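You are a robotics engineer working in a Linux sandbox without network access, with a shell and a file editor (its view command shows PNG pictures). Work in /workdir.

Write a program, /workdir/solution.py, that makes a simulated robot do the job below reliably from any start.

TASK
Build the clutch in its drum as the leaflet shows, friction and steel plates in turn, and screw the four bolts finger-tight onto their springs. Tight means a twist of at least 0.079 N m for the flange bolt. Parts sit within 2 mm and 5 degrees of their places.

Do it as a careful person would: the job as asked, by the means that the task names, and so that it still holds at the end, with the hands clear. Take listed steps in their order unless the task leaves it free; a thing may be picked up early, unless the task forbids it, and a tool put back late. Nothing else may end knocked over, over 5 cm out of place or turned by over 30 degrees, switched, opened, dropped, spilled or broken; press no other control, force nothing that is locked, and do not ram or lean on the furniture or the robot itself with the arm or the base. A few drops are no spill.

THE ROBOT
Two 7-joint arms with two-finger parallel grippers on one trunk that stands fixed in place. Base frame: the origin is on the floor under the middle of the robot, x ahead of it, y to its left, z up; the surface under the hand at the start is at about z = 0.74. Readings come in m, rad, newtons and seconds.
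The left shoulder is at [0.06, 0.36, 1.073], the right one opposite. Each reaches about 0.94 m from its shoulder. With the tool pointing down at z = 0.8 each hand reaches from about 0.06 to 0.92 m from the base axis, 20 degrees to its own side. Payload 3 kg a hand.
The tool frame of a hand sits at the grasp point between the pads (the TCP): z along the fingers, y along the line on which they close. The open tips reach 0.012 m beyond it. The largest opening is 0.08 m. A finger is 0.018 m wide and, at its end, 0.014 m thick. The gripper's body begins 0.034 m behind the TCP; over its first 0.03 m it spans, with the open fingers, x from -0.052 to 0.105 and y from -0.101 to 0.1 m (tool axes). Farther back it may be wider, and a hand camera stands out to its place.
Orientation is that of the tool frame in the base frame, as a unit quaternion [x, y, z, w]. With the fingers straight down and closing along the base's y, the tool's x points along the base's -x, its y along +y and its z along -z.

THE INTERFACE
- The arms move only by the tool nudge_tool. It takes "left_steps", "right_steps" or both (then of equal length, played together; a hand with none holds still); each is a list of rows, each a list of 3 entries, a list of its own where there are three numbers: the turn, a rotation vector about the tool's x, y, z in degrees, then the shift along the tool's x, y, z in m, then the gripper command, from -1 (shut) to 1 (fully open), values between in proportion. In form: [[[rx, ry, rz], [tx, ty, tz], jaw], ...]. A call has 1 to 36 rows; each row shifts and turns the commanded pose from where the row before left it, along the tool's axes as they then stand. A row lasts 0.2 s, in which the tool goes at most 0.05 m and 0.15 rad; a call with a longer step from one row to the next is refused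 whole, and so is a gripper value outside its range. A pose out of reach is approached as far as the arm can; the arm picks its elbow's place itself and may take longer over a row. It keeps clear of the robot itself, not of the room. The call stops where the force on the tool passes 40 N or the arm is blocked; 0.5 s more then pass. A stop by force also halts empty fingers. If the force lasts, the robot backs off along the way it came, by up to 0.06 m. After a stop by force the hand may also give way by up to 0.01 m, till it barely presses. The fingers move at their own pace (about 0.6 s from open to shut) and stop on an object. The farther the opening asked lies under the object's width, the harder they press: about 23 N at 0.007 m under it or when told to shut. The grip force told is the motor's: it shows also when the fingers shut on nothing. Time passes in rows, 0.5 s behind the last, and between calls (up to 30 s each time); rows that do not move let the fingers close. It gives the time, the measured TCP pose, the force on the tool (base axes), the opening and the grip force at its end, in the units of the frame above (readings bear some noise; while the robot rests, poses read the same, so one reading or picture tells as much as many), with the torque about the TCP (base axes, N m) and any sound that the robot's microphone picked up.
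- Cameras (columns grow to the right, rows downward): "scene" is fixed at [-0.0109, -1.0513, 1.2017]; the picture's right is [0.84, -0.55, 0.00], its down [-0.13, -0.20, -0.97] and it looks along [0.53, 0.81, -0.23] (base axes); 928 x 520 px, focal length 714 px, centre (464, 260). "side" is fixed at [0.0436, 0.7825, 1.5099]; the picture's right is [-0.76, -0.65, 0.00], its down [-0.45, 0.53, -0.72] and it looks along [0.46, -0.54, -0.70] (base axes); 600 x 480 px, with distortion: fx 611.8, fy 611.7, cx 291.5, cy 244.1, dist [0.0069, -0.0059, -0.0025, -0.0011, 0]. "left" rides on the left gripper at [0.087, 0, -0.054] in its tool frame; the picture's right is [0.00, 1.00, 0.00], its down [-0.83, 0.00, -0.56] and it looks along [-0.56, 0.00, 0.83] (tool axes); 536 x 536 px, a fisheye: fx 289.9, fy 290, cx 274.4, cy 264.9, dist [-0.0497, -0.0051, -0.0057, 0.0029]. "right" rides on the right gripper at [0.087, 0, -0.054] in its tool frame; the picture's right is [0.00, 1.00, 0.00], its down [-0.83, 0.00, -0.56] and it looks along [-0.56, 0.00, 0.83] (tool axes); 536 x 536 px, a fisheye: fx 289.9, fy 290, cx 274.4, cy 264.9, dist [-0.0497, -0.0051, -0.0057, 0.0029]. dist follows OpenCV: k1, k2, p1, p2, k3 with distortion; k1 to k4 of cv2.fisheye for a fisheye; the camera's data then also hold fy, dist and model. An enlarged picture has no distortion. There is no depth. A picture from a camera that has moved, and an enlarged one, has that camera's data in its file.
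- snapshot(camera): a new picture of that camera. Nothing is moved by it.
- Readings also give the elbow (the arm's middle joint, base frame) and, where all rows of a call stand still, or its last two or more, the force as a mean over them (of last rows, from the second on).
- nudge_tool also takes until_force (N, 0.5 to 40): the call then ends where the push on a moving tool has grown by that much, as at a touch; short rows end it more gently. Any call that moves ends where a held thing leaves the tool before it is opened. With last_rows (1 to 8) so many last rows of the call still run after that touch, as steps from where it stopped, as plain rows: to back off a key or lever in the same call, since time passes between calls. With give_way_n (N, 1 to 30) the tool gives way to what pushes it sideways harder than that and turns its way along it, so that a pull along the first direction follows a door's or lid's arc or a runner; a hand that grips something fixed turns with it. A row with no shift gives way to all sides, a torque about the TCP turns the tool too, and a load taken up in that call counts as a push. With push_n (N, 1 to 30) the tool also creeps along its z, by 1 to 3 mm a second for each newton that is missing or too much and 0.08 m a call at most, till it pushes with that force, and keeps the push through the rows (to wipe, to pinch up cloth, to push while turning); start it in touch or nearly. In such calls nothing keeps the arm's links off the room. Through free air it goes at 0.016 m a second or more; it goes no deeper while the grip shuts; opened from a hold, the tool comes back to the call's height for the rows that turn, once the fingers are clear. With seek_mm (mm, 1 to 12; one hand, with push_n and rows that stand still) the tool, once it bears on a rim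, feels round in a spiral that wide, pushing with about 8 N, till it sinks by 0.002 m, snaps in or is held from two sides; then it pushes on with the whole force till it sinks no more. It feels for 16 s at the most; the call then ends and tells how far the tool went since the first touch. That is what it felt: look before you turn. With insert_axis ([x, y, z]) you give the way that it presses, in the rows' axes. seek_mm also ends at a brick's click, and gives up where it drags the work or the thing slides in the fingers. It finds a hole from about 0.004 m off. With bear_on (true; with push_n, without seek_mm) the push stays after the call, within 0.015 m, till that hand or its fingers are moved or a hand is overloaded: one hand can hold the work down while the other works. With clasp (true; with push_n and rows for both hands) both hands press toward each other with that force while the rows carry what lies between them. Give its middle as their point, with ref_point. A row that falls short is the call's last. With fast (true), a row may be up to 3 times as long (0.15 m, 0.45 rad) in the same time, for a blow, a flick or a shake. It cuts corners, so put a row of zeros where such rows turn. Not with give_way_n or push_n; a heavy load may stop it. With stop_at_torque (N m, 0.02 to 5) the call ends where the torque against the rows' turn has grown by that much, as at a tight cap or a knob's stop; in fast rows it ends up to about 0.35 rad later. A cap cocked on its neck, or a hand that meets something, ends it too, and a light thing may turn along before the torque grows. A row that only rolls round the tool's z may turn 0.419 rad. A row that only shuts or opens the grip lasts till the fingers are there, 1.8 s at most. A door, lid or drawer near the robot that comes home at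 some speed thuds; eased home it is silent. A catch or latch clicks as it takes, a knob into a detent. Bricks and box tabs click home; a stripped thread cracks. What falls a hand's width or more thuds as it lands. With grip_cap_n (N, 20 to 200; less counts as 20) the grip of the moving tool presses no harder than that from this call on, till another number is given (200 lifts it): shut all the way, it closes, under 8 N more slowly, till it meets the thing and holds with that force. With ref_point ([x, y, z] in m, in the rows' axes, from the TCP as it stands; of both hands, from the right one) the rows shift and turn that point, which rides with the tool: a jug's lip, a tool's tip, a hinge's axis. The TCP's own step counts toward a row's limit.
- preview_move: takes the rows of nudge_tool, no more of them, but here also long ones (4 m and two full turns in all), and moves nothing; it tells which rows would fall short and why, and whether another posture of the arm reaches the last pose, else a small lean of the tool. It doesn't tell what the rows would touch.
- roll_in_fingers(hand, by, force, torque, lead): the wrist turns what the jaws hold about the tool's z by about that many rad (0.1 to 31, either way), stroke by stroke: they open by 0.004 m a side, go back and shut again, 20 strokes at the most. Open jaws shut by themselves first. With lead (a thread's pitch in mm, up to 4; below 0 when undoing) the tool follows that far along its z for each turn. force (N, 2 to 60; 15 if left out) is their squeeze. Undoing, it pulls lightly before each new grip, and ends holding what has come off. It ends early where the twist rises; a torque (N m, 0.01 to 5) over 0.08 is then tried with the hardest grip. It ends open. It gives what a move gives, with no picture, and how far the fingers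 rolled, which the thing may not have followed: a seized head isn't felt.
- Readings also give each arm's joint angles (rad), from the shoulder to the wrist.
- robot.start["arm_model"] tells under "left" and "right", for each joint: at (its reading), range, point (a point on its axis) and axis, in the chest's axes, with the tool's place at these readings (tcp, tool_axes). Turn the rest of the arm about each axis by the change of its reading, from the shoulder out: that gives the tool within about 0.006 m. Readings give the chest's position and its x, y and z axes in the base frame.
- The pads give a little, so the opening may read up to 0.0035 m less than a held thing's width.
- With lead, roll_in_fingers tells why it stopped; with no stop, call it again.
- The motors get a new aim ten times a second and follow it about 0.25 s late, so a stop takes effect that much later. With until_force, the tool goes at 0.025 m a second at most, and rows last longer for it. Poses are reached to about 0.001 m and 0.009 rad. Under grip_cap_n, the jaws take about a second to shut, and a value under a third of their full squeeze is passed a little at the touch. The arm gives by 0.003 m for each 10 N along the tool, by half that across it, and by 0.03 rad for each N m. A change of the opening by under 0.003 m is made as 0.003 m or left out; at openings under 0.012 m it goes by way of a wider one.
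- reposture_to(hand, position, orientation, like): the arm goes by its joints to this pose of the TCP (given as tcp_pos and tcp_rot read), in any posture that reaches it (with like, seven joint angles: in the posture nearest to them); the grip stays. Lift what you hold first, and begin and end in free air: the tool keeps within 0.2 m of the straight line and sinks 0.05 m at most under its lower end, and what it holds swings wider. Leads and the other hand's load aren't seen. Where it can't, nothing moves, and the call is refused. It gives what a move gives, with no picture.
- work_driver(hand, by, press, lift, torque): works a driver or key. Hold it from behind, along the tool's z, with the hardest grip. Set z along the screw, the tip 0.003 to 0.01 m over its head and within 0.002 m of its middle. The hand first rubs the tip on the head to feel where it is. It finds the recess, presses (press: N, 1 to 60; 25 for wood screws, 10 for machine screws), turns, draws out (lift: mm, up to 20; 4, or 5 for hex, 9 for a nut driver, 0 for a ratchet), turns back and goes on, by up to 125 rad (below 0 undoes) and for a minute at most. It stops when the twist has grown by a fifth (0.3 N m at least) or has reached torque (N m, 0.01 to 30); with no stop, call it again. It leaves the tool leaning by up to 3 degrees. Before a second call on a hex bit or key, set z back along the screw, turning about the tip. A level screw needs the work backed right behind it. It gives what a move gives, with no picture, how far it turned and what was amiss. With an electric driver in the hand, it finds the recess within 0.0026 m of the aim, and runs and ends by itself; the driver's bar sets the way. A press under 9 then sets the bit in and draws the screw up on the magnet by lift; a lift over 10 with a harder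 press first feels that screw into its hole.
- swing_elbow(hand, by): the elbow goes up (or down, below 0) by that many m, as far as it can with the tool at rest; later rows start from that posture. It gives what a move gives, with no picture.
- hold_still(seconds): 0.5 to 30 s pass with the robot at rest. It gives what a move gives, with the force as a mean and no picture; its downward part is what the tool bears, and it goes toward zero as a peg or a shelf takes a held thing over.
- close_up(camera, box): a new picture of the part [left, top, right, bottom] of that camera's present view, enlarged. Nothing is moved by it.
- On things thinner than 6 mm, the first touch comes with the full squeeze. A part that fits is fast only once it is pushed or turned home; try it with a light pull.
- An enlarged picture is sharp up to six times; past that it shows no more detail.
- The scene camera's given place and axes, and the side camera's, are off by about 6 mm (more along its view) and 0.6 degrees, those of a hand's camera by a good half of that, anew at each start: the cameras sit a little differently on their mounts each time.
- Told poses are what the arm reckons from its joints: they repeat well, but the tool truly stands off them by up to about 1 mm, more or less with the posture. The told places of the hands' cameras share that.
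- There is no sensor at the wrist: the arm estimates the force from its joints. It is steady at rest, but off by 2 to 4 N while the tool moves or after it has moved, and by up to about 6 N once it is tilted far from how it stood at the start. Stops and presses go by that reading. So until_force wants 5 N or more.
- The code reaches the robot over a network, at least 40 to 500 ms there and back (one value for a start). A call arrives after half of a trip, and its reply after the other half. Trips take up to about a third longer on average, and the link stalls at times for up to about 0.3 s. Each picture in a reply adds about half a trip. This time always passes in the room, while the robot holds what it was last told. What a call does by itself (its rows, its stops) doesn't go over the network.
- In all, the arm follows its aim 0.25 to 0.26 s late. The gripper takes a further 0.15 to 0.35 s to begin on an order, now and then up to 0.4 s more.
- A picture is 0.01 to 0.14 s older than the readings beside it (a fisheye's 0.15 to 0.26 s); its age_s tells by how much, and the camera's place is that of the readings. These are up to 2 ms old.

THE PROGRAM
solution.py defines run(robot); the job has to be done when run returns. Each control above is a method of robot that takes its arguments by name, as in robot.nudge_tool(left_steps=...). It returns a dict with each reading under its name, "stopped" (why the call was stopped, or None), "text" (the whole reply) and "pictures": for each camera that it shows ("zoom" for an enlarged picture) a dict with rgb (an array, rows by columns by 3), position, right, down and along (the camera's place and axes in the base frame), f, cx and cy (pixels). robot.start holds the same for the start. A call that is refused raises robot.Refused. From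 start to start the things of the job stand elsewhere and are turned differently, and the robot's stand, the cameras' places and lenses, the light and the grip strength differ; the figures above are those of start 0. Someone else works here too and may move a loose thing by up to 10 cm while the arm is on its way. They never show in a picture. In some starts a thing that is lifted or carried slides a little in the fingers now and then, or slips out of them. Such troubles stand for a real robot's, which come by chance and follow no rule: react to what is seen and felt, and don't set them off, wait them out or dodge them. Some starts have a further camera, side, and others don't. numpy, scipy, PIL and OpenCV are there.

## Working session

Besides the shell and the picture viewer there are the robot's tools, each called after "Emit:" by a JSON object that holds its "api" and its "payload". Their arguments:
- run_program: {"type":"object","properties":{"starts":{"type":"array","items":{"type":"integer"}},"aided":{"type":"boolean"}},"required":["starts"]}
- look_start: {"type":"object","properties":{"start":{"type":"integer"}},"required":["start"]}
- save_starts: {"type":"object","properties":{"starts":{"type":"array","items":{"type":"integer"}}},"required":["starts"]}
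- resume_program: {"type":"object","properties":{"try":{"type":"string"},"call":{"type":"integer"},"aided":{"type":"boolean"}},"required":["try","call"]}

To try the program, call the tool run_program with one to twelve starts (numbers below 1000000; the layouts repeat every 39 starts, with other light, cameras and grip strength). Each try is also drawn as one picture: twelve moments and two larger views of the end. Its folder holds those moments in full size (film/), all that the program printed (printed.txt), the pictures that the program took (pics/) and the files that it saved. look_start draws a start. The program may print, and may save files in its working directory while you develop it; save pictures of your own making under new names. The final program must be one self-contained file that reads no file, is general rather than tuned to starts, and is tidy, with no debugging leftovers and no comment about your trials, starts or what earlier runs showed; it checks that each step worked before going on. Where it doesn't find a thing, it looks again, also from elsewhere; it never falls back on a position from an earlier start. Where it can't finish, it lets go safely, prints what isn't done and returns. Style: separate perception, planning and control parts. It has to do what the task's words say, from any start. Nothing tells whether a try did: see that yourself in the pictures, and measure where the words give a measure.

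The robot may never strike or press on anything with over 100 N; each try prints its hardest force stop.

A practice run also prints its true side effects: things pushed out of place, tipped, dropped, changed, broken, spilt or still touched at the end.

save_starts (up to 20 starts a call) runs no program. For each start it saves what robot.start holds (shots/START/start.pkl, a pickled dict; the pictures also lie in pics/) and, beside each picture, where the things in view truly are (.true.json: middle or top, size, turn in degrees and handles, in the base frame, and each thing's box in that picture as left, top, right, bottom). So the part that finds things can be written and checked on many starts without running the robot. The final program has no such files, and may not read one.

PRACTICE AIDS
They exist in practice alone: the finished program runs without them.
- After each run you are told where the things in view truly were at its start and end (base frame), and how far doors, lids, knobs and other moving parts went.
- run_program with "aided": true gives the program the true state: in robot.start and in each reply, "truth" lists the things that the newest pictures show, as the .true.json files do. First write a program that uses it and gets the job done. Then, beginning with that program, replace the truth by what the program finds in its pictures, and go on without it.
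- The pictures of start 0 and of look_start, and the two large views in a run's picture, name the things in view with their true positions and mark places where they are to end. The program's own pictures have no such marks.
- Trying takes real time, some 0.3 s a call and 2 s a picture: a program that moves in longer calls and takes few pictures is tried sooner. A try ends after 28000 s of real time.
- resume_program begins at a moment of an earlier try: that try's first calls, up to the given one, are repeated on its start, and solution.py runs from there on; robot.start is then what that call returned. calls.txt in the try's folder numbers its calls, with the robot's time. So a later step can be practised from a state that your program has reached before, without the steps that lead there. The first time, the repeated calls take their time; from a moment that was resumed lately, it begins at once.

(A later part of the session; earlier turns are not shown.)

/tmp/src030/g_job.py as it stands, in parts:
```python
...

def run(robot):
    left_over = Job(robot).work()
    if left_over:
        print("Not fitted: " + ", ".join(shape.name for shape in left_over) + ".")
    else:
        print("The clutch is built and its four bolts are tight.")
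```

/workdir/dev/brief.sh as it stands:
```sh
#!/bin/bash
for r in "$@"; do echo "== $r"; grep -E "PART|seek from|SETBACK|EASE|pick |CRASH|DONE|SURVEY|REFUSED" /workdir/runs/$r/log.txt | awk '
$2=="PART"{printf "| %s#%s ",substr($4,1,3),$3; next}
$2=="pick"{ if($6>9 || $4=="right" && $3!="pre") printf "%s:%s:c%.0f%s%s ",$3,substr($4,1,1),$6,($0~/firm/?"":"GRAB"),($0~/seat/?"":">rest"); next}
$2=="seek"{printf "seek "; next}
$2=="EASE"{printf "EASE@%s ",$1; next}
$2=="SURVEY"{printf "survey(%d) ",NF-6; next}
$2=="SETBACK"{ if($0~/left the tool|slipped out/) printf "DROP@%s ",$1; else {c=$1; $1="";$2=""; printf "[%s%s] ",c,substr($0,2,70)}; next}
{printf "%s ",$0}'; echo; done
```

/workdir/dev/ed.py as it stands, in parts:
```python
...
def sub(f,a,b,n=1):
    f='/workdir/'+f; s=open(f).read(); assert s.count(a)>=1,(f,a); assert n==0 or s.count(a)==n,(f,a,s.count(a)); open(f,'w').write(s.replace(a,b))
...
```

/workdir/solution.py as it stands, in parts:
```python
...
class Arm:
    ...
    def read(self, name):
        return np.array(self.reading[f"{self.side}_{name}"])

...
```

View /workdir/runs/030_start69/film.png

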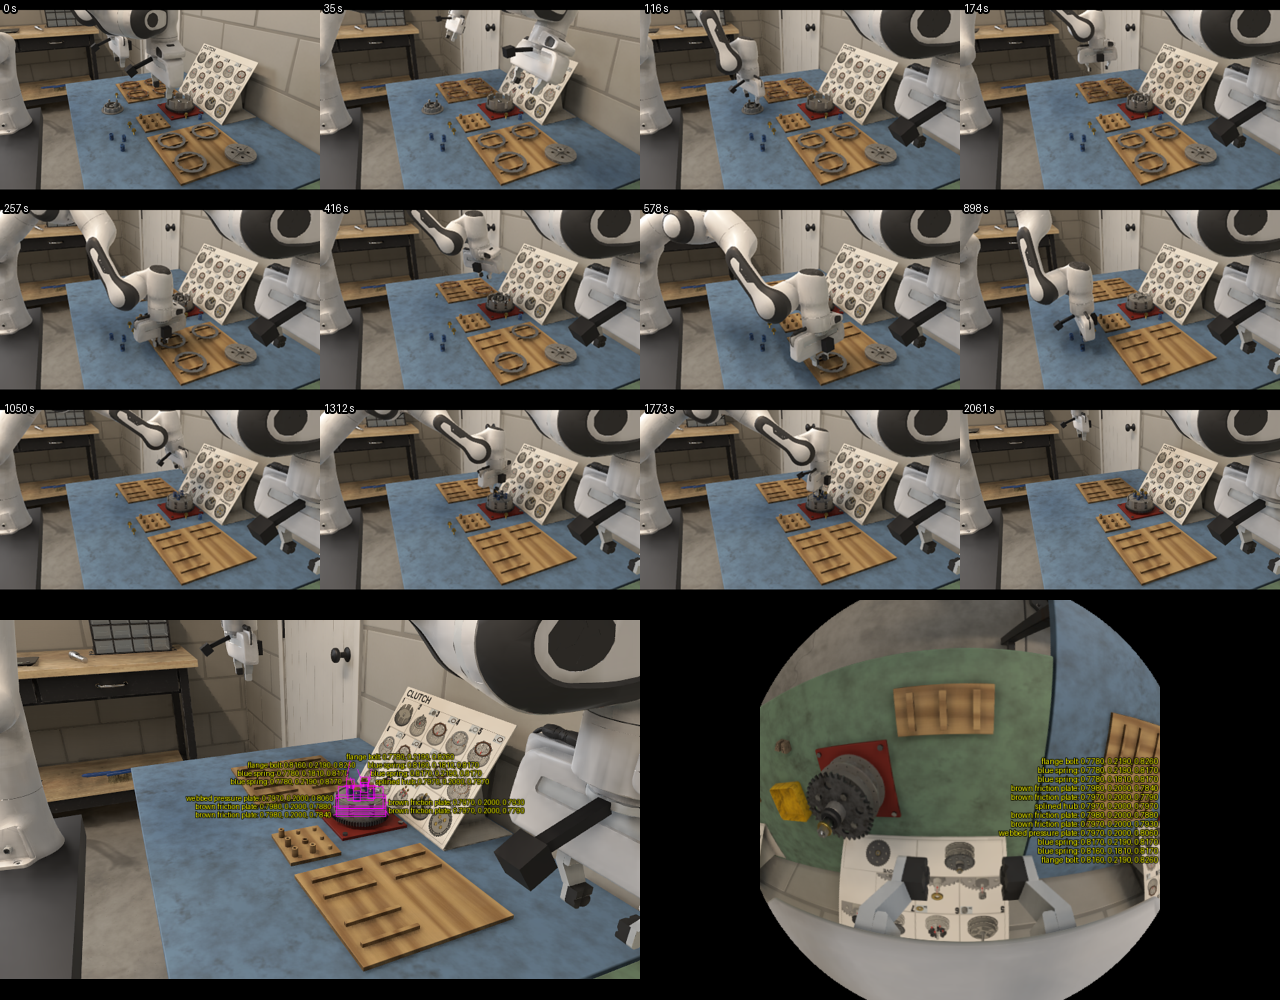

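Emit:
{"api": "run_program", "payload": {"starts": [3942,7882,11822,15766,19732,23672,27573,31514]}}

```text
start 3942: the program ran to its end; ended at 2728 s after 901 calls; force stops 0; side effects: none; picture: runs/031_start3942/film.png
truly, at the start (base frame, m): splined hub middle [0.618, 0.232, 0.763], turned -80.0 degrees; brown friction plate middle [0.654, 0.409, 0.758], turned -80.0 degrees; steel plate middle [0.621, -0.125, 0.758], turned -86.0 degrees; brown friction plate middle [0.629, 0.555, 0.758], turned -66.0 degrees; steel plate middle [0.617, -0.265, 0.758], turned -77.0 degrees; brown friction plate middle [0.804, 0.434, 0.758], turned -52.0 degrees; steel plate middle [0.773, -0.129, 0.758], turned -67.0 degrees; brown friction plate middle [0.779, 0.58, 0.758], turned -38.0 degrees; webbed pressure plate middle [0.832, -0.331, 0.758], turned -67.0 degrees; lifter pin middle [0.785, 0.031, 0.753], turned -112.0 degrees; blue spring middle [0.631, 0.064, 0.762], turned 172.0 degrees; blue spring middle [0.689, 0.176, 0.748], turned -94.0 degrees; blue spring middle [0.524, 0.052, 0.753], turned 3.0 degrees; blue spring middle [0.74, 0.223, 0.761], turned 53.0 degrees; flange bolt middle [0.527, 0.147, 0.754], turned 35.0 degrees; flange bolt middle [0.837, 0.227, 0.762], turned 28.0 degrees
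truly, at the end (base frame, m): splined hub middle [0.797, 0.15, 0.797], turned -89.0 degrees; brown friction plate middle [0.797, 0.151, 0.779], turned 0.0 degrees; steel plate middle [0.797, 0.151, 0.782], turned 0.0 degrees; brown friction plate middle [0.797, 0.151, 0.784], turned 0.0 degrees; steel plate middle [0.797, 0.151, 0.786], turned 31.0 degrees; brown friction plate middle [0.797, 0.151, 0.793], turned -90.0 degrees; steel plate middle [0.797, 0.151, 0.791], turned 31.0 degrees; brown friction plate middle [0.797, 0.151, 0.788], turned -45.0 degrees; webbed pressure plate middle [0.797, 0.15, 0.806], turned -90.0 degrees; lifter pin middle [0.797, 0.15, 0.804], turned -154.0 degrees; blue spring middle [0.816, 0.169, 0.817], turned -129.0 degrees; blue spring middle [0.777, 0.131, 0.817], turned 146.0 degrees; blue spring middle [0.778, 0.169, 0.817], turned 0.0 degrees; blue spring middle [0.816, 0.131, 0.817], turned 71.0 degrees; flange bolt middle [0.778, 0.169, 0.826], turned -18.0 degrees; flange bolt middle [0.778, 0.131, 0.826], turned 121.0 degrees
Setback: a part slipped out of the left hand.
Setback: a part slipped out of the left hand.
Setback: a part slipped out of the left hand.
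Setback: a part slipped out of the left hand.
Setback: a part slipped out of the left hand.
The clutch is built and its four bolts are tight.

start 7882: the program ran to its end; ended at 2752 s after 746 calls; force stops 0; side effects: none; picture: runs/031_start7882/film.png
truly, at the start (base frame, m): splined hub middle [0.575, 0.175, 0.763], turned -78.0 degrees; brown friction plate middle [0.606, 0.331, 0.758], turned -90.0 degrees; steel plate middle [0.597, -0.136, 0.758], turned -85.0 degrees; brown friction plate middle [0.606, 0.479, 0.758], turned -76.0 degrees; steel plate middle [0.596, -0.277, 0.758], turned -75.0 degrees; brown friction plate middle [0.758, 0.331, 0.758], turned -62.0 degrees; steel plate middle [0.749, -0.138, 0.758], turned -66.0 degrees; brown friction plate middle [0.758, 0.479, 0.758], turned -48.0 degrees; webbed pressure plate middle [0.78, -0.35, 0.759], turned 17.0 degrees; lifter pin middle [0.812, -0.017, 0.747], turned -86.0 degrees; blue spring middle [0.444, 0.172, 0.753], turned -154.0 degrees; blue spring middle [0.423, -0.091, 0.753], turned 130.0 degrees; blue spring middle [0.799, -0.028, 0.753], turned 177.0 degrees; blue spring middle [0.404, 0.059, 0.753], turned -96.0 degrees; flange bolt middle [0.493, -0.058, 0.754], turned 138.0 degrees; flange bolt middle [0.68, -0.023, 0.754], turned 128.0 degrees
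truly, at the end (base frame, m): splined hub middle [0.747, 0.1, 0.797], turned -90.0 degrees; brown friction plate middle [0.747, 0.1, 0.779], turned 0.0 degrees; steel plate middle [0.747, 0.1, 0.782], turned 0.0 degrees; brown friction plate middle [0.747, 0.1, 0.788], turned 0.0 degrees; steel plate middle [0.748, 0.1, 0.791], turned 0.0 degrees; brown friction plate middle [0.747, 0.1, 0.793], turned -135.0 degrees; steel plate middle [0.748, 0.1, 0.786], turned -60.0 degrees; brown friction plate middle [0.747, 0.1, 0.784], turned -135.0 degrees; webbed pressure plate middle [0.747, 0.1, 0.806], turned 90.0 degrees; lifter pin middle [0.747, 0.1, 0.804], turned -120.0 degrees; blue spring middle [0.767, 0.119, 0.817], turned -152.0 degrees; blue spring middle [0.729, 0.081, 0.817], turned 131.0 degrees; blue spring middle [0.766, 0.08, 0.817], turned -170.0 degrees; blue spring middle [0.728, 0.119, 0.817], turned -94.0 degrees; flange bolt middle [0.728, 0.081, 0.826], turned 65.0 degrees; flange bolt middle [0.766, 0.119, 0.826], turned -160.0 degrees
Setback: a part slipped out of the right hand.
Setback: the spring has moved.
The clutch is built and its four bolts are tight.

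start 11822: the program ran to its end; ended at 2679 s after 810 calls; force stops 0; side effects: none; picture: runs/031_start11822/film.png
truly, at the start (base frame, m): splined hub middle [0.632, 0.226, 0.763], turned -84.0 degrees; brown friction plate middle [0.656, 0.381, 0.758], turned -90.0 degrees; steel plate middle [0.58, -0.099, 0.758], turned -84.0 degrees; brown friction plate middle [0.656, 0.529, 0.758], turned -76.0 degrees; steel plate middle [0.581, -0.24, 0.758], turned -74.0 degrees; brown friction plate middle [0.808, 0.381, 0.758], turned -62.0 degrees; steel plate middle [0.732, -0.098, 0.758], turned -65.0 degrees; brown friction plate middle [0.808, 0.529, 0.758], turned -48.0 degrees; webbed pressure plate middle [0.816, -0.275, 0.758], turned -30.0 degrees; lifter pin middle [0.819, 0.038, 0.753], turned -102.0 degrees; blue spring middle [0.466, 0.201, 0.753], turned -165.0 degrees; blue spring middle [0.64, 0.101, 0.762], turned 97.0 degrees; blue spring middle [0.864, 0.192, 0.761], turned -114.0 degrees; blue spring middle [0.751, 0.26, 0.748], turned -2.0 degrees; flange bolt middle [0.662, 0.012, 0.763], turned 3.0 degrees; flange bolt middle [0.518, 0.3, 0.754], turned 14.0 degrees
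truly, at the end (base frame, m): splined hub middle [0.797, 0.15, 0.797], turned 1.0 degrees; brown friction plate middle [0.797, 0.15, 0.779], turned 0.0 degrees; steel plate middle [0.797, 0.151, 0.782], turned 1.0 degrees; brown friction plate middle [0.797, 0.15, 0.788], turned -135.0 degrees; steel plate middle [0.797, 0.15, 0.791], turned 1.0 degrees; brown friction plate middle [0.797, 0.15, 0.793], turned -135.0 degrees; steel plate middle [0.797, 0.15, 0.786], turned 30.0 degrees; brown friction plate middle [0.797, 0.15, 0.784], turned -135.0 degrees; webbed pressure plate middle [0.797, 0.15, 0.806], turned -180.0 degrees; lifter pin middle [0.797, 0.15, 0.804], turned -149.0 degrees; blue spring middle [0.778, 0.131, 0.817], turned -166.0 degrees; blue spring middle [0.815, 0.131, 0.817], turned 108.0 degrees; blue spring middle [0.816, 0.169, 0.817], turned -133.0 degrees; blue spring middle [0.777, 0.169, 0.817], turned 146.0 degrees; flange bolt middle [0.816, 0.169, 0.826], turned -15.0 degrees; flange bolt middle [0.777, 0.169, 0.826], turned -85.0 degrees
Setback: a part slipped out of the left hand.
Setback: a part slipped out of the left hand.
Setback: the right arm did not arrive: it fell short.
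The clutch is built and its four bolts are tight.

start 15766: the program ran to its end; ended at 2138 s after 655 calls; force stops 0; side effects: none; picture: runs/031_start15766/film.png
truly, at the start (base frame, m): splined hub middle [0.528, 0.276, 0.763], turned -83.0 degrees; brown friction plate middle [0.584, 0.47, 0.758], turned -98.0 degrees; steel plate middle [0.601, -0.068, 0.758], turned -85.0 degrees; brown friction plate middle [0.605, 0.617, 0.758], turned -84.0 degrees; steel plate middle [0.602, -0.209, 0.758], turned -75.0 degrees; brown friction plate middle [0.735, 0.449, 0.758], turned -70.0 degrees; steel plate middle [0.753, -0.067, 0.758], turned -65.0 degrees; brown friction plate middle [0.755, 0.596, 0.758], turned -56.0 degrees; webbed pressure plate middle [0.78, -0.214, 0.76], turned 80.0 degrees; lifter pin middle [0.799, 0.274, 0.761], turned -72.0 degrees; blue spring middle [0.682, 0.258, 0.761], turned 27.0 degrees; blue spring middle [0.706, 0.133, 0.761], turned -28.0 degrees; blue spring middle [0.424, 0.034, 0.753], turned -81.0 degrees; blue spring middle [0.624, 0.171, 0.762], turned -37.0 degrees; flange bolt middle [0.619, 0.046, 0.752], turned -175.0 degrees; flange bolt middle [0.808, 0.147, 0.762], turned -110.0 degrees
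truly, at the end (base frame, m): splined hub middle [0.747, 0.2, 0.797], turned 0.0 degrees; brown friction plate middle [0.747, 0.2, 0.784], turned -180.0 degrees; steel plate middle [0.747, 0.2, 0.782], turned 1.0 degrees; brown friction plate middle [0.747, 0.2, 0.788], turned -180.0 degrees; steel plate middle [0.747, 0.2, 0.791], turned 0.0 degrees; brown friction plate middle [0.747, 0.2, 0.793], turned -135.0 degrees; steel plate middle [0.747, 0.2, 0.786], turned 30.0 degrees; brown friction plate middle [0.747, 0.2, 0.779], turned -135.0 degrees; webbed pressure plate middle [0.746, 0.2, 0.806], turned 90.0 degrees; lifter pin middle [0.747, 0.2, 0.804], turned -100.0 degrees; blue spring middle [0.766, 0.181, 0.817], turned 50.0 degrees; blue spring middle [0.766, 0.219, 0.817], turned 135.0 degrees; blue spring middle [0.728, 0.218, 0.817], turned -83.0 degrees; blue spring middle [0.728, 0.181, 0.817], turned -36.0 degrees; flange bolt middle [0.766, 0.219, 0.826], turned -110.0 degrees; flange bolt middle [0.728, 0.181, 0.826], turned -143.0 degrees
Setback: the fingers met something on their way to the steel plate.
The clutch is built and its four bolts are tight.

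start 19732: the program ran to its end; ended at 2288 s after 670 calls; force stops 0; side effects: none; picture: runs/031_start19732/film.png
truly, at the start (base frame, m): splined hub middle [0.625, 0.225, 0.763], turned -78.0 degrees; brown friction plate middle [0.553, 0.397, 0.758], turned -92.0 degrees; steel plate middle [0.656, -0.084, 0.758], turned -85.0 degrees; brown friction plate middle [0.557, 0.545, 0.758], turned -78.0 degrees; steel plate middle [0.656, -0.225, 0.758], turned -75.0 degrees; brown friction plate middle [0.705, 0.393, 0.758], turned -64.0 degrees; steel plate middle [0.808, -0.084, 0.758], turned -65.0 degrees; brown friction plate middle [0.709, 0.541, 0.758], turned -50.0 degrees; webbed pressure plate middle [0.838, -0.282, 0.76], turned -5.0 degrees; lifter pin middle [0.729, 0.086, 0.761], turned 103.0 degrees; blue spring middle [0.518, 0.074, 0.753], turned 75.0 degrees; blue spring middle [0.605, 0.108, 0.762], turned -29.0 degrees; blue spring middle [0.79, 0.045, 0.748], turned 179.0 degrees; blue spring middle [0.534, 0.221, 0.753], turned -151.0 degrees; flange bolt middle [0.496, -0.022, 0.754], turned 99.0 degrees; flange bolt middle [0.835, 0.025, 0.754], turned -60.0 degrees
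truly, at the end (base frame, m): splined hub middle [0.797, 0.15, 0.797], turned -1.0 degrees; brown friction plate middle [0.797, 0.15, 0.784], turned 0.0 degrees; steel plate middle [0.798, 0.15, 0.782], turned -1.0 degrees; brown friction plate middle [0.797, 0.15, 0.793], turned 0.0 degrees; steel plate middle [0.797, 0.15, 0.786], turned 29.0 degrees; brown friction plate middle [0.797, 0.15, 0.779], turned -135.0 degrees; steel plate middle [0.797, 0.15, 0.791], turned 29.0 degrees; brown friction plate middle [0.797, 0.15, 0.788], turned -135.0 degrees; webbed pressure plate middle [0.797, 0.15, 0.806], turned -2.0 degrees; lifter pin middle [0.797, 0.15, 0.804], turned 62.0 degrees; blue spring middle [0.779, 0.17, 0.817], turned 72.0 degrees; blue spring middle [0.815, 0.13, 0.817], turned -9.0 degrees; blue spring middle [0.817, 0.168, 0.817], turned -140.0 degrees; blue spring middle [0.777, 0.131, 0.817], turned -152.0 degrees; flange bolt middle [0.816, 0.131, 0.826], turned 136.0 degrees; flange bolt middle [0.816, 0.169, 0.826], turned 12.0 degrees
Setback: the pressure plate has moved.
The clutch is built and its four bolts are tight.

start 23672: the program ran to its end; ended at 2010 s after 611 calls; force stops 0; side effects: none; picture: runs/031_start23672/film.png
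truly, at the start (base frame, m): splined hub middle [0.532, 0.281, 0.763], turned 81.0 degrees; brown friction plate middle [0.606, 0.431, 0.758], turned -90.0 degrees; steel plate middle [0.606, -0.035, 0.758], turned -85.0 degrees; brown friction plate middle [0.606, 0.579, 0.758], turned -76.0 degrees; steel plate middle [0.606, -0.175, 0.758], turned -75.0 degrees; brown friction plate middle [0.758, 0.431, 0.758], turned -62.0 degrees; steel plate middle [0.758, -0.035, 0.758], turned -65.0 degrees; brown friction plate middle [0.758, 0.579, 0.758], turned -48.0 degrees; webbed pressure plate middle [0.781, -0.195, 0.76], turned -108.0 degrees; lifter pin middle [0.493, -0.079, 0.753], turned 57.0 degrees; blue spring middle [0.643, 0.303, 0.753], turned 68.0 degrees; blue spring middle [0.624, 0.241, 0.753], turned -107.0 degrees; blue spring middle [0.779, 0.315, 0.753], turned 55.0 degrees; blue spring middle [0.804, 0.098, 0.748], turned -4.0 degrees; flange bolt middle [0.687, 0.319, 0.754], turned -167.0 degrees; flange bolt middle [0.456, 0.115, 0.754], turned -125.0 degrees
truly, at the end (base frame, m): splined hub middle [0.747, 0.2, 0.797], turned 0.0 degrees; brown friction plate middle [0.747, 0.2, 0.779], turned 0.0 degrees; steel plate middle [0.747, 0.2, 0.782], turned 0.0 degrees; brown friction plate middle [0.747, 0.2, 0.788], turned 0.0 degrees; steel plate middle [0.747, 0.2, 0.791], turned 1.0 degrees; brown friction plate middle [0.747, 0.2, 0.793], turned -135.0 degrees; steel plate middle [0.747, 0.2, 0.786], turned 30.0 degrees; brown friction plate middle [0.747, 0.2, 0.784], turned -135.0 degrees; webbed pressure plate middle [0.747, 0.2, 0.806], turned 89.0 degrees; lifter pin middle [0.747, 0.2, 0.804], turned 56.0 degrees; blue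 spring middle [0.727, 0.181, 0.817], turned 71.0 degrees; blue spring middle [0.728, 0.219, 0.817], turned -108.0 degrees; blue spring middle [0.766, 0.18, 0.817], turned 10.0 degrees; blue spring middle [0.765, 0.219, 0.817], turned -125.0 degrees; flange bolt middle [0.728, 0.181, 0.826], turned -179.0 degrees; flange bolt middle [0.728, 0.219, 0.826], turned 164.0 degrees
Setback: the pressure plate has moved.
The clutch is built and its four bolts are tight.

start 27573: the program ran to its end; ended at 1862 s after 554 calls; force stops 0; side effects: none; picture: runs/031_start27573/film.png
truly, at the start (base frame, m): splined hub middle [0.581, 0.235, 0.763], turned -86.0 degrees; brown friction plate middle [0.547, 0.416, 0.758], turned -97.0 degrees; steel plate middle [0.606, -0.085, 0.758], turned -85.0 degrees; brown friction plate middle [0.566, 0.562, 0.758], turned -83.0 degrees; steel plate middle [0.606, -0.225, 0.758], turned -75.0 degrees; brown friction plate middle [0.697, 0.396, 0.758], turned -69.0 degrees; steel plate middle [0.758, -0.085, 0.758], turned -65.0 degrees; brown friction plate middle [0.716, 0.543, 0.758], turned -55.0 degrees; webbed pressure plate middle [0.843, -0.26, 0.758], turned -146.0 degrees; lifter pin middle [0.503, -0.114, 0.753], turned 84.0 degrees; blue spring middle [0.693, 0.206, 0.761], turned 157.0 degrees; blue spring middle [0.425, 0.083, 0.753], turned 82.0 degrees; blue spring middle [0.678, 0.032, 0.753], turned -164.0 degrees; blue spring middle [0.459, 0.087, 0.753], turned -3.0 degrees; flange bolt middle [0.774, 0.044, 0.754], turned 100.0 degrees; flange bolt middle [0.721, 0.073, 0.762], turned 90.0 degrees
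truly, at the end (base frame, m): splined hub middle [0.747, 0.15, 0.797], turned 0.0 degrees; brown friction plate middle [0.747, 0.15, 0.779], turned 0.0 degrees; steel plate middle [0.747, 0.15, 0.782], turned 0.0 degrees; brown friction plate middle [0.747, 0.149, 0.788], turned 0.0 degrees; steel plate middle [0.748, 0.15, 0.791], turned 0.0 degrees; brown friction plate middle [0.748, 0.15, 0.793], turned -90.0 degrees; steel plate middle [0.748, 0.15, 0.786], turned 31.0 degrees; brown friction plate middle [0.747, 0.15, 0.784], turned -135.0 degrees; webbed pressure plate middle [0.747, 0.15, 0.806], turned 179.0 degrees; lifter pin middle [0.747, 0.149, 0.804], turned 85.0 degrees; blue spring middle [0.766, 0.13, 0.817], turned -159.0 degrees; blue spring middle [0.728, 0.131, 0.817], turned 80.0 degrees; blue spring middle [0.767, 0.169, 0.817], turned 177.0 degrees; blue spring middle [0.729, 0.169, 0.817], turned -3.0 degrees; flange bolt middle [0.766, 0.169, 0.826], turned 108.0 degrees; flange bolt middle [0.728, 0.131, 0.826], turned -25.0 degrees
The clutch is built and its four bolts are tight.

start 31514: the program ran to its end; ended at 2028 s after 600 calls; force stops 0; side effects: none; picture: runs/031_start31514/film.png
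truly, at the start (base frame, m): splined hub middle [0.606, 0.226, 0.763], turned -92.0 degrees; brown friction plate middle [0.639, 0.403, 0.758], turned -85.0 degrees; steel plate middle [0.629, -0.118, 0.758], turned -81.0 degrees; brown friction plate middle [0.627, 0.55, 0.758], turned -71.0 degrees; steel plate middle [0.639, -0.259, 0.758], turned -71.0 degrees; brown friction plate middle [0.791, 0.416, 0.758], turned -57.0 degrees; steel plate middle [0.781, -0.108, 0.758], turned -61.0 degrees; brown friction plate middle [0.778, 0.563, 0.758], turned -43.0 degrees; webbed pressure plate middle [0.828, -0.309, 0.759], turned -143.0 degrees; lifter pin middle [0.768, 0.022, 0.753], turned 101.0 degrees; blue spring middle [0.51, -0.029, 0.753], turned -22.0 degrees; blue spring middle [0.481, 0.137, 0.753], turned 15.0 degrees; blue spring middle [0.541, 0.032, 0.753], turned -140.0 degrees; blue spring middle [0.515, 0.174, 0.753], turned -178.0 degrees; flange bolt middle [0.745, 0.271, 0.754], turned -100.0 degrees; flange bolt middle [0.496, 0.025, 0.754], turned -142.0 degrees
truly, at the end (base frame, m): splined hub middle [0.797, 0.15, 0.797], turned 179.0 degrees; brown friction plate middle [0.797, 0.15, 0.779], turned 0.0 degrees; steel plate middle [0.797, 0.15, 0.782], turned -1.0 degrees; brown friction plate middle [0.797, 0.15, 0.788], turned 0.0 degrees; steel plate middle [0.797, 0.151, 0.786], turned 0.0 degrees; brown friction plate middle [0.797, 0.15, 0.793], turned 45.0 degrees; steel plate middle [0.796, 0.15, 0.791], turned 29.0 degrees; brown friction plate middle [0.797, 0.15, 0.784], turned -135.0 degrees; webbed pressure plate middle [0.797, 0.15, 0.806], turned -92.0 degrees; lifter pin middle [0.797, 0.15, 0.804], turned 58.0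 degrees; blue spring middle [0.815, 0.13, 0.817], turned -24.0 degrees; blue spring middle [0.777, 0.131, 0.817], turned 8.0 degrees; blue spring middle [0.816, 0.169, 0.817], turned -142.0 degrees; blue spring middle [0.779, 0.17, 0.817], turned 179.0 degrees; flange bolt middle [0.816, 0.169, 0.826], turned -72.0 degrees; flange bolt middle [0.777, 0.132, 0.826], turned 177.0 degrees
The clutch is built and its four bolts are tight.
```

```bash
cd /workdir && dev/brief.sh $(ls runs | grep ^031); for r in runs/031_*; do echo $r $(grep -c "torque asked" $r/log.txt); done; echo; grep -n -B14 -A12 "did not arrive" runs/031_start11822/log.txt | cut -c1-330; grep -n -B10 -A4 "met something" runs/031_start15766/log.txt | cut -c1-230
```

```text
== 031_start11822
survey(18) | hub#0 spr:l:c22>rest | fri#1 | ste#2 | fri#3 | ste#4 | fri#5 DROP@c221 survey(13) | fri#5 | ste#6 | fri#7 | lif#8 lif:r:c16>rest DROP@c376 survey(10) | lif#8 lif:l:c28GRAB>rest lif:l:c28>rest lif:l:c10 seek | pre#9 pre:r:c11>rest [c505 the right arm did not arrive: it fell short] survey(9) | pre#9 | spr#10 spr:l:c15 | spr#11 | spr#12 | spr#13 | bol#14 | bol#15 | bol#16 | bol#17 c810 DONE left 0 t 2679.40 
== 031_start15766
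survey(18) | hub#0 | fri#1 | ste#2 EASE@c138 EASE@c149 | fri#3 | ste#4 | fri#5 | ste#6 [c242 the fingers met something on their way to the steel plate] survey(12) | ste#6 ste:l:c9 | fri#7 | lif#8 seek | pre#9 pre:r:c9>rest | spr#10 | spr#11 | spr#12 | spr#13 | bol#14 | bol#15 | bol#16 | bol#17 c655 DONE left 0 t 2137.60 
== 031_start19732
survey(18) | hub#0 | fri#1 | ste#2 EASE@c133 | fri#3 | ste#4 EASE@c195 | fri#5 | ste#6 ste:r:c11>rest | fri#7 | lif#8 seek | pre#9 pre:r:c10>rest [c350 the pressure plate has moved] survey(9) | pre#9 | spr#10 spr:l:c35GRAB>rest spr:l:c12 | spr#11 | spr#12 | spr#13 | bol#14 | bol#15 | bol#16 | bol#17 bol:l:c11 c670 DONE left 0 t 2287.90 
== 031_start23672
survey(18) | hub#0 | fri#1 | ste#2 EASE@c138 | fri#3 | ste#4 | fri#5 | ste#6 | fri#7 | lif#8 | pre#9 pre:r:c10>rest [c303 the pressure plate has moved] survey(9) | pre#9 | spr#10 spr:l:c41GRAB>rest spr:l:c10 | spr#11 | spr#12 | spr#13 | bol#14 | bol#15 | bol#16 | bol#17 c611 DONE left 0 t 2010.10 
== 031_start27573
survey(18) | hub#0 | fri#1 | ste#2 | fri#3 | ste#4 | fri#5 | ste#6 ste:l:c9 | fri#7 | lif#8 | pre#9 pre:r:c12 | spr#10 | spr#11 | spr#12 | spr#13 | bol#14 | bol#15 | bol#16 | bol#17 c554 DONE left 0 t 1861.50 
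== 031_start31514
survey(18) | hub#0 | fri#1 | ste#2 EASE@c129 | fri#3 | ste#4 ste:l:c10 | fri#5 | ste#6 ste:r:c10>rest | fri#7 | lif#8 | pre#9 pre:r:c11>rest | spr#10 | spr#11 | spr#12 | spr#13 | bol#14 | bol#15 | bol#16 | bol#17 c600 DONE left 0 t 2028.00 
== 031_start3942
survey(18) | hub#0 | fri#1 DROP@c100 survey(17) | fri#1 | ste#2 | fri#3 | ste#4 DROP@c230 survey(14) | ste#4 | fri#5 DROP@c308 survey(13) | fri#5 | ste#6 ste:r:c11>rest DROP@c400 survey(12) | ste#6 EASE@c472 | fri#7 DROP@c495 survey(11) | fri#7 | lif#8 | pre#9 pre:r:c12>rest | spr#10 spr:r:c18 seek | spr#11 | spr#12 | spr#13 | bol#14 | bol#15 | bol#16 | bol#17 c901 DONE left 0 t 2727.90 
== 031_start7882
survey(18) | hub#0 | fri#1 | ste#2 | fri#3 | ste#4 ste:r:c6 EASE@c183 | fri#5 | ste#6 | fri#7 | lif#8 lif:r:c51GRAB>rest DROP@c285 survey(10) | lif#8 lif:l:c32GRAB>rest lif:l:c29>rest | pre#9 | spr#10 [c429 the spring has moved] survey(8) | spr#10 | spr#11 | spr#12 | spr#13 | bol#14 | bol#15 | bol#16 | bol#17 bol:l:c31GRAB>rest bol:l:c47>rest bol:l:c20 c746 DONE left 0 t 2751.50 
runs/031_start11822 8
runs/031_start15766 8
runs/031_start19732 8
runs/031_start23672 8
runs/031_start27573 8
runs/031_start31514 8
runs/031_start3942 8
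runs/031_start7882 8

241-c485     ! nudge_tool {'stopped': "stopped in row 4 (left hand): the force on the tool changed by as much as was asked; the commanded pose now lies on the row's line, as far along as the tool got", 'stopped in row 4 (left hand)': "the force on the tool changed by as much as was asked; the commanded pose now lies on the row's
242-c485     feel l miss (1.0 0.1 6.6) F (-0.4 0.9 1.4) j (0.7 1.0 -0.6 1.4 0.6 0.6 0.0)
243-c485     seek from (797.7 150.6 823.5)
244-c486     ! nudge_tool {'stopped': 'stopped in row 3 (left hand): it sank and bears again, or is held from two sides; the commanded pose is now the measured one', 'left_mean force': [-1.22, -0.02, 8.09], 'right_mean force': [-0.28, -1.58, -0.15], 'the left tool went since the first touch': [-0.0028, -0.0011, 0.0003], 'stopped
245-c486     seek (794.6 149.1 818.5) (-2.0 -1.2 1.9)
246-c486     let go (795.5 149.1 792.2 0.2 0.5) tool (0.1 15.5)
247-c493     fit 274 lifter [169, 170] (797.1 149.8 792.1 -0.0 0.1) s 0.87 
248-c493   seated True
249-c493 PART 9 pressure plate t 1317.10 cpu 276.07
250-c498     fit 275 pressu [171, 172] (814.2 -275.0 745.4 59.8 6.1) s 0.63 
251-c498   pick pre right cost 10.83 grasp 0.70 w 22.90 firm  (816.9 -275.5 773.9 -30.1 1.8) -> (379.5 120.0 768.6 0.0 7.0)
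252-c500     fit 276 pressu [173] (814.3 -274.8 746.2 59.8 7.5) s 0.77 
253-c502     feel r miss (0.8 0.6 0.5) F (-0.7 -0.6 1.1) j (2.8 -1.3 -2.2 1.0 -1.0 1.2 1.0)
254-c504     held gap 22.30
255:c505 SETBACK the right arm did not arrive: it fell short
256-c512     feel r miss (0.5 0.5 0.1) F (-0.1 -0.8 0.0) j (0.5 0.5 0.3 2.3 -0.5 0.3 -1.4)
257-c512     let go (381.3 40.2 744.6 149.7 7.3) tool (149.8 1.8)
258-c547     fit 290 spring [197, 198] (751.2 247.0 748.0 94.0 88.3) s 0.69 
259-c547     fit 291 spring [197, 198] (752.4 252.1 746.1 143.5 35.8) s 0.41 
260-c547     fit 292 spring [197, 198] (752.6 252.0 746.3 143.4 36.1) s 0.41 
261-c547     fit 293 spring [197, 198] (754.6 271.9 744.0 -106.2 71.3) s 0.51 
262-c547     fit 294 spring [197, 198] (754.6 271.9 744.0 -106.2 71.0) s 0.51 
263-c547     fit 295 spring [197, 198] (751.2 247.0 748.0 89.2 88.6) s 0.69 
264-c547     fit 296 spring [197, 198] (751.2 247.0 748.0 89.3 88.5) s 0.68 
265-c547     fit 297 spring [197, 198] (751.2 247.0 748.3 93.9 89.3) s 0.70 
266-c547     fit 298 spring [197, 198] (751.2 247.0 748.0 94.1 88.3) s 0.69 
267-c547 SURVEY level 740.59 rails 7 spr(641,100,L2,0.79) spr(400,-80,L1,0.78) spr(467,201,L3,0.78) bol(532,190,L1,0.75) bol(519,301,L1,0.75) bol(663,11,L0,0.72) bol(495,29,L1,0.67) pre(382,41,L7,0.56) spr(751,260,L91,0.71)
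120-c223     play 0.32 0.05 -0.05
121-c228     feel l miss (-0.5 -0.1 0.4) F (-0.7 0.1 0.9) j (0.3 0.8 -0.2 1.6 0.2 0.8 0.1)
122-c228     let go (746.1 199.8 809.5 -0.6 0.1) tool (-0.2 0.4)
123-c235     fit 161 fricti [77, 78] (747.0 199.4 786.6 0.1 0.2) s 0.78 
124-c235   seated True
125-c235 PART 6 steel plate t 555.10 cpu 110.39
126-c237     fit 162 steel  [79] (601.7 -208.6 756.0 15.4 0.2) s 0.82 
127-c237   pick ste left cost 5.41 grasp 0.00 w 13.20 firm seat (555.8 -196.7 765.7 -104.6 0.2) -> (747.1 152.4 819.5 -0.0 0.0)
128-c239     fit 163 steel  [80] (601.9 -209.0 756.0 15.4 0.2) s 0.82 
129-c242     feel l miss (0.6 0.1 2.9) F (-1.4 0.0 5.2) j (0.7 1.0 0.2 1.2 -0.2 0.9 -0.9)
130:c242 SETBACK the fingers met something on their way to the steel plate
131-c278     fit 185 bolt [104, 105] (619.3 37.4 740.5 154.8 39.0) s 0.84 
132-c278 SURVEY level 739.89 rails 7 spr(682,259,L1,0.86) spr(705,135,L0,0.82) spr(424,34,L1,0.79) ste(601,-209,L0,0.78) pre(780,-214,L0,0.76) lif(798,275,L1,0.76) spr(626,172,L1,0.75) bol(639,105,L0,0.71) fri(734,449,L0,0.70) bol
133-c278 PART 6 steel plate t 629.00 cpu 122.90
134-c280     fit 186 steel  [106] (601.9 -208.7 756.2 15.4 0.2) s 0.83 
```

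```bash
cd /workdir && for r in 030_start134 031_start19732 031_start23672; do echo $r; grep -B3 "has moved" runs/$r/log.txt | cut -c1-170; grep SURVEY runs/$r/log.txt | grep -o "pre([^)]*)"; done; grep -A8 "c278 PART" runs/031_start15766/log.txt | cut -c1-200; grep -h -B4 EASE runs/03*/log.txt | grep -E "let go|EASE" | cut -c1-120
```

```text
030_start134
c326     fit 157 pressu [98] (380.3 -39.7 740.3 0.1 0.1) s 0.82 
c326   pick pre left cost 2.11 grasp 0.00 w 22.90 firm seat (380.3 -39.7 767.3 0.1 0.1) -> (796.7 100.1 821.5 -0.1 0.0)
c328     fit 158 pressu [99] (381.4 -42.7 740.5 0.1 0.1) s 0.02 
c328 SETBACK the pressure plate has moved
pre(823,-304,L0,0.78)
pre(371,-128,L0,0.76)
031_start19732
c348     fit 168 pressu [104] (380.5 100.4 740.2 0.0 0.1) s 0.83 
c348   pick pre left cost 2.75 grasp 0.00 w 22.90 firm seat (380.5 100.3 767.2 0.0 0.1) -> (796.8 150.1 821.6 -0.0 0.0)
c350     fit 169 pressu [105] (382.2 99.5 741.3 -0.6 0.1) s 0.08 
c350 SETBACK the pressure plate has moved
pre(837,-281,L0,0.81)
pre(383,34,L0,0.75)
031_start23672
c301     fit 159 pressu [96] (780.8 -195.5 749.5 72.2 0.3) s 0.77 
c301   pick pre right cost 9.96 grasp 0.00 w 22.90 firm  (780.9 -195.4 776.5 -17.8 0.3) -> (380.0 -40.0 767.4 0.0 0.0)
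c303     fit 160 pressu [97] (779.8 -197.7 748.3 72.5 0.3) s 0.07 
c303 SETBACK the pressure plate has moved
pre(780,-196,L0,0.74)
pre(717,-147,L2,0.68)
c278 PART 6 steel plate t 629.00 cpu 122.90
c280     fit 186 steel  [106] (601.9 -208.7 756.2 15.4 0.2) s 0.83 
c280   pick ste left cost 9.16 grasp 6.67 w 13.20 firm seat (555.8 -219.9 768.3 -74.6 19.8) -> (745.6 152.4 821.8 -0.0 20.0)
c282     fit 187 steel  [107] (601.9 -209.3 756.6 15.4 0.2) s 0.83 
c284     feel l miss (0.2 0.7 -0.3) F (-0.3 -0.4 1.5) j (0.7 1.0 0.2 1.5 0.0 0.4 -0.6)
c286     held gap 12.50
c288     fit 188 steel  [108] (747.5 200.1 830.6 179.8 0.3) s 0.65 
c288     slid (0.3 0.3 0.5 -0.1 -0.0 -0.1)
c289     fit 189 drum [109] (747.3 199.8 740.6 0.0 0.0) s 0.72 
c160     let go (746.8 200.5 810.5 0.5 0.1) tool (0.5 0.5)
c167   EASE (747.4 200.3 792.6 0.6 12.3) high -29.57
c271     let go (746.8 200.9 810.8 -179.4 0.0) tool (0.5 9.5)
c278   EASE (746.7 201.0 796.8 -179.8 7.2) high -47.33
c122     let go (798.2 200.2 810.4 179.4 0.5) tool (-0.5 0.2)
c129   EASE (797.9 200.2 793.5 179.7 13.1) high 136.72
c164     let go (746.8 249.7 810.2 -179.6 0.1) tool (0.6 0.3)
c171   EASE (747.2 250.0 793.5 -179.8 9.6) high 58.89
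c131     let go (746.9 200.4 810.2 -0.1 0.3) tool (0.1 0.4)
c138   EASE (747.1 199.9 791.8 0.7 11.5) high -22.70
c149   EASE (747.5 199.9 792.1 0.8 10.6) high -15.27
c125     let go (796.4 149.4 809.9 -179.9 0.1) tool (-0.1 0.4)
c133   EASE (796.6 149.6 791.8 -179.9 11.3) high 44.96
c188     let go (798.4 150.7 810.2 178.7 0.2) tool (-1.3 9.8)
c195   EASE (797.3 150.5 793.4 179.2 9.5) high 178.81
c131     let go (746.6 199.7 810.9 180.0 0.2) tool (-0.1 0.4)
c138   EASE (746.6 199.9 791.8 -179.8 12.3) high 58.92
c121     let go (796.2 150.3 810.1 179.9 0.1) tool (-0.2 2.6)
c129   EASE (796.7 150.3 792.2 180.0 13.6) high 14.94
c464     let go (796.6 150.0 811.1 -0.1 0.1) tool (-0.3 0.4)
c472   EASE (796.3 149.5 795.4 -0.5 6.8) high -0.67
c176     let go (747.4 99.2 809.7 89.9 0.3) tool (89.7 0.3)
c183   EASE (747.9 99.4 794.9 89.8 10.3) high 74.41
```

```bash
cd /workdir && python - <<'EOF'
exec(open('/workdir/dev/ed.py').read())
s=open('/workdir/src/g_job.py').read()
if 'Builds the clutch, and tells' not in s:
    sub('src/g_job.py','''def run(robot):
''','''def run(robot):
    """Builds the clutch, and tells what is left undone."""
''')
EOF
diff -r /tmp/src030 src; ./build.sh && python dev/lint.py; grep -nE "open\(|pickle|truth|log\(|print\(|import |sleep" solution.py; echo; grep -nE "^\s*#" solution.py | grep -v "====" 
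```

```text
diff -r /tmp/src030/g_job.py src/g_job.py
448a449
>     """Builds the clutch, and tells what is left undone."""
1985 solution.py
unused global run
long lines Counter()
no docstring: ['__init__', 'edges', 'edges', '__init__', 'colours', 'fit', 'better', '__init__', '__init__', 'cost']
6:import collections
7:import contextlib
8:import copy
9:import functools
10:import itertools
11:import re
13:import cv2
14:import numpy as np
15:from scipy.spatial import ConvexHull
16:from scipy.spatial.transform import Rotation
421:        logs = np.log((cv2.GaussianBlur(self.image, (0, 0), 0.8) + 6) / (self.table_colour + 6))
1971:                print(f"Setback: {setback}.")
1983:        print("Not fitted: " + ", ".join(shape.name for shape in left_over) + ".")
1985:        print("The clutch is built and its four bolts are tight.")

19:# Geometry
120:# Shapes: what the parts and the hand look like.
121:# Edges are rows of a point and its tangent; tubes are (x, y, inner r, outer r, foot, top).
371:# Perception: fitting shapes to the edges in enlarged pictures of the hand cameras
674:# Perception: what lies where on the table
1009:# Planning: where the parts belong, how they can be gripped, and where the hands can go
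1012:# Heights over the drum's foot: where a part is lined up, where it is let go, and how far short of that it may stop.
1401:# Control: moving an arm, gripping, and taking pictures with its camera
1558:# The job: looking about
1706:# The job: handling the parts
1867:# The job as a whole
```

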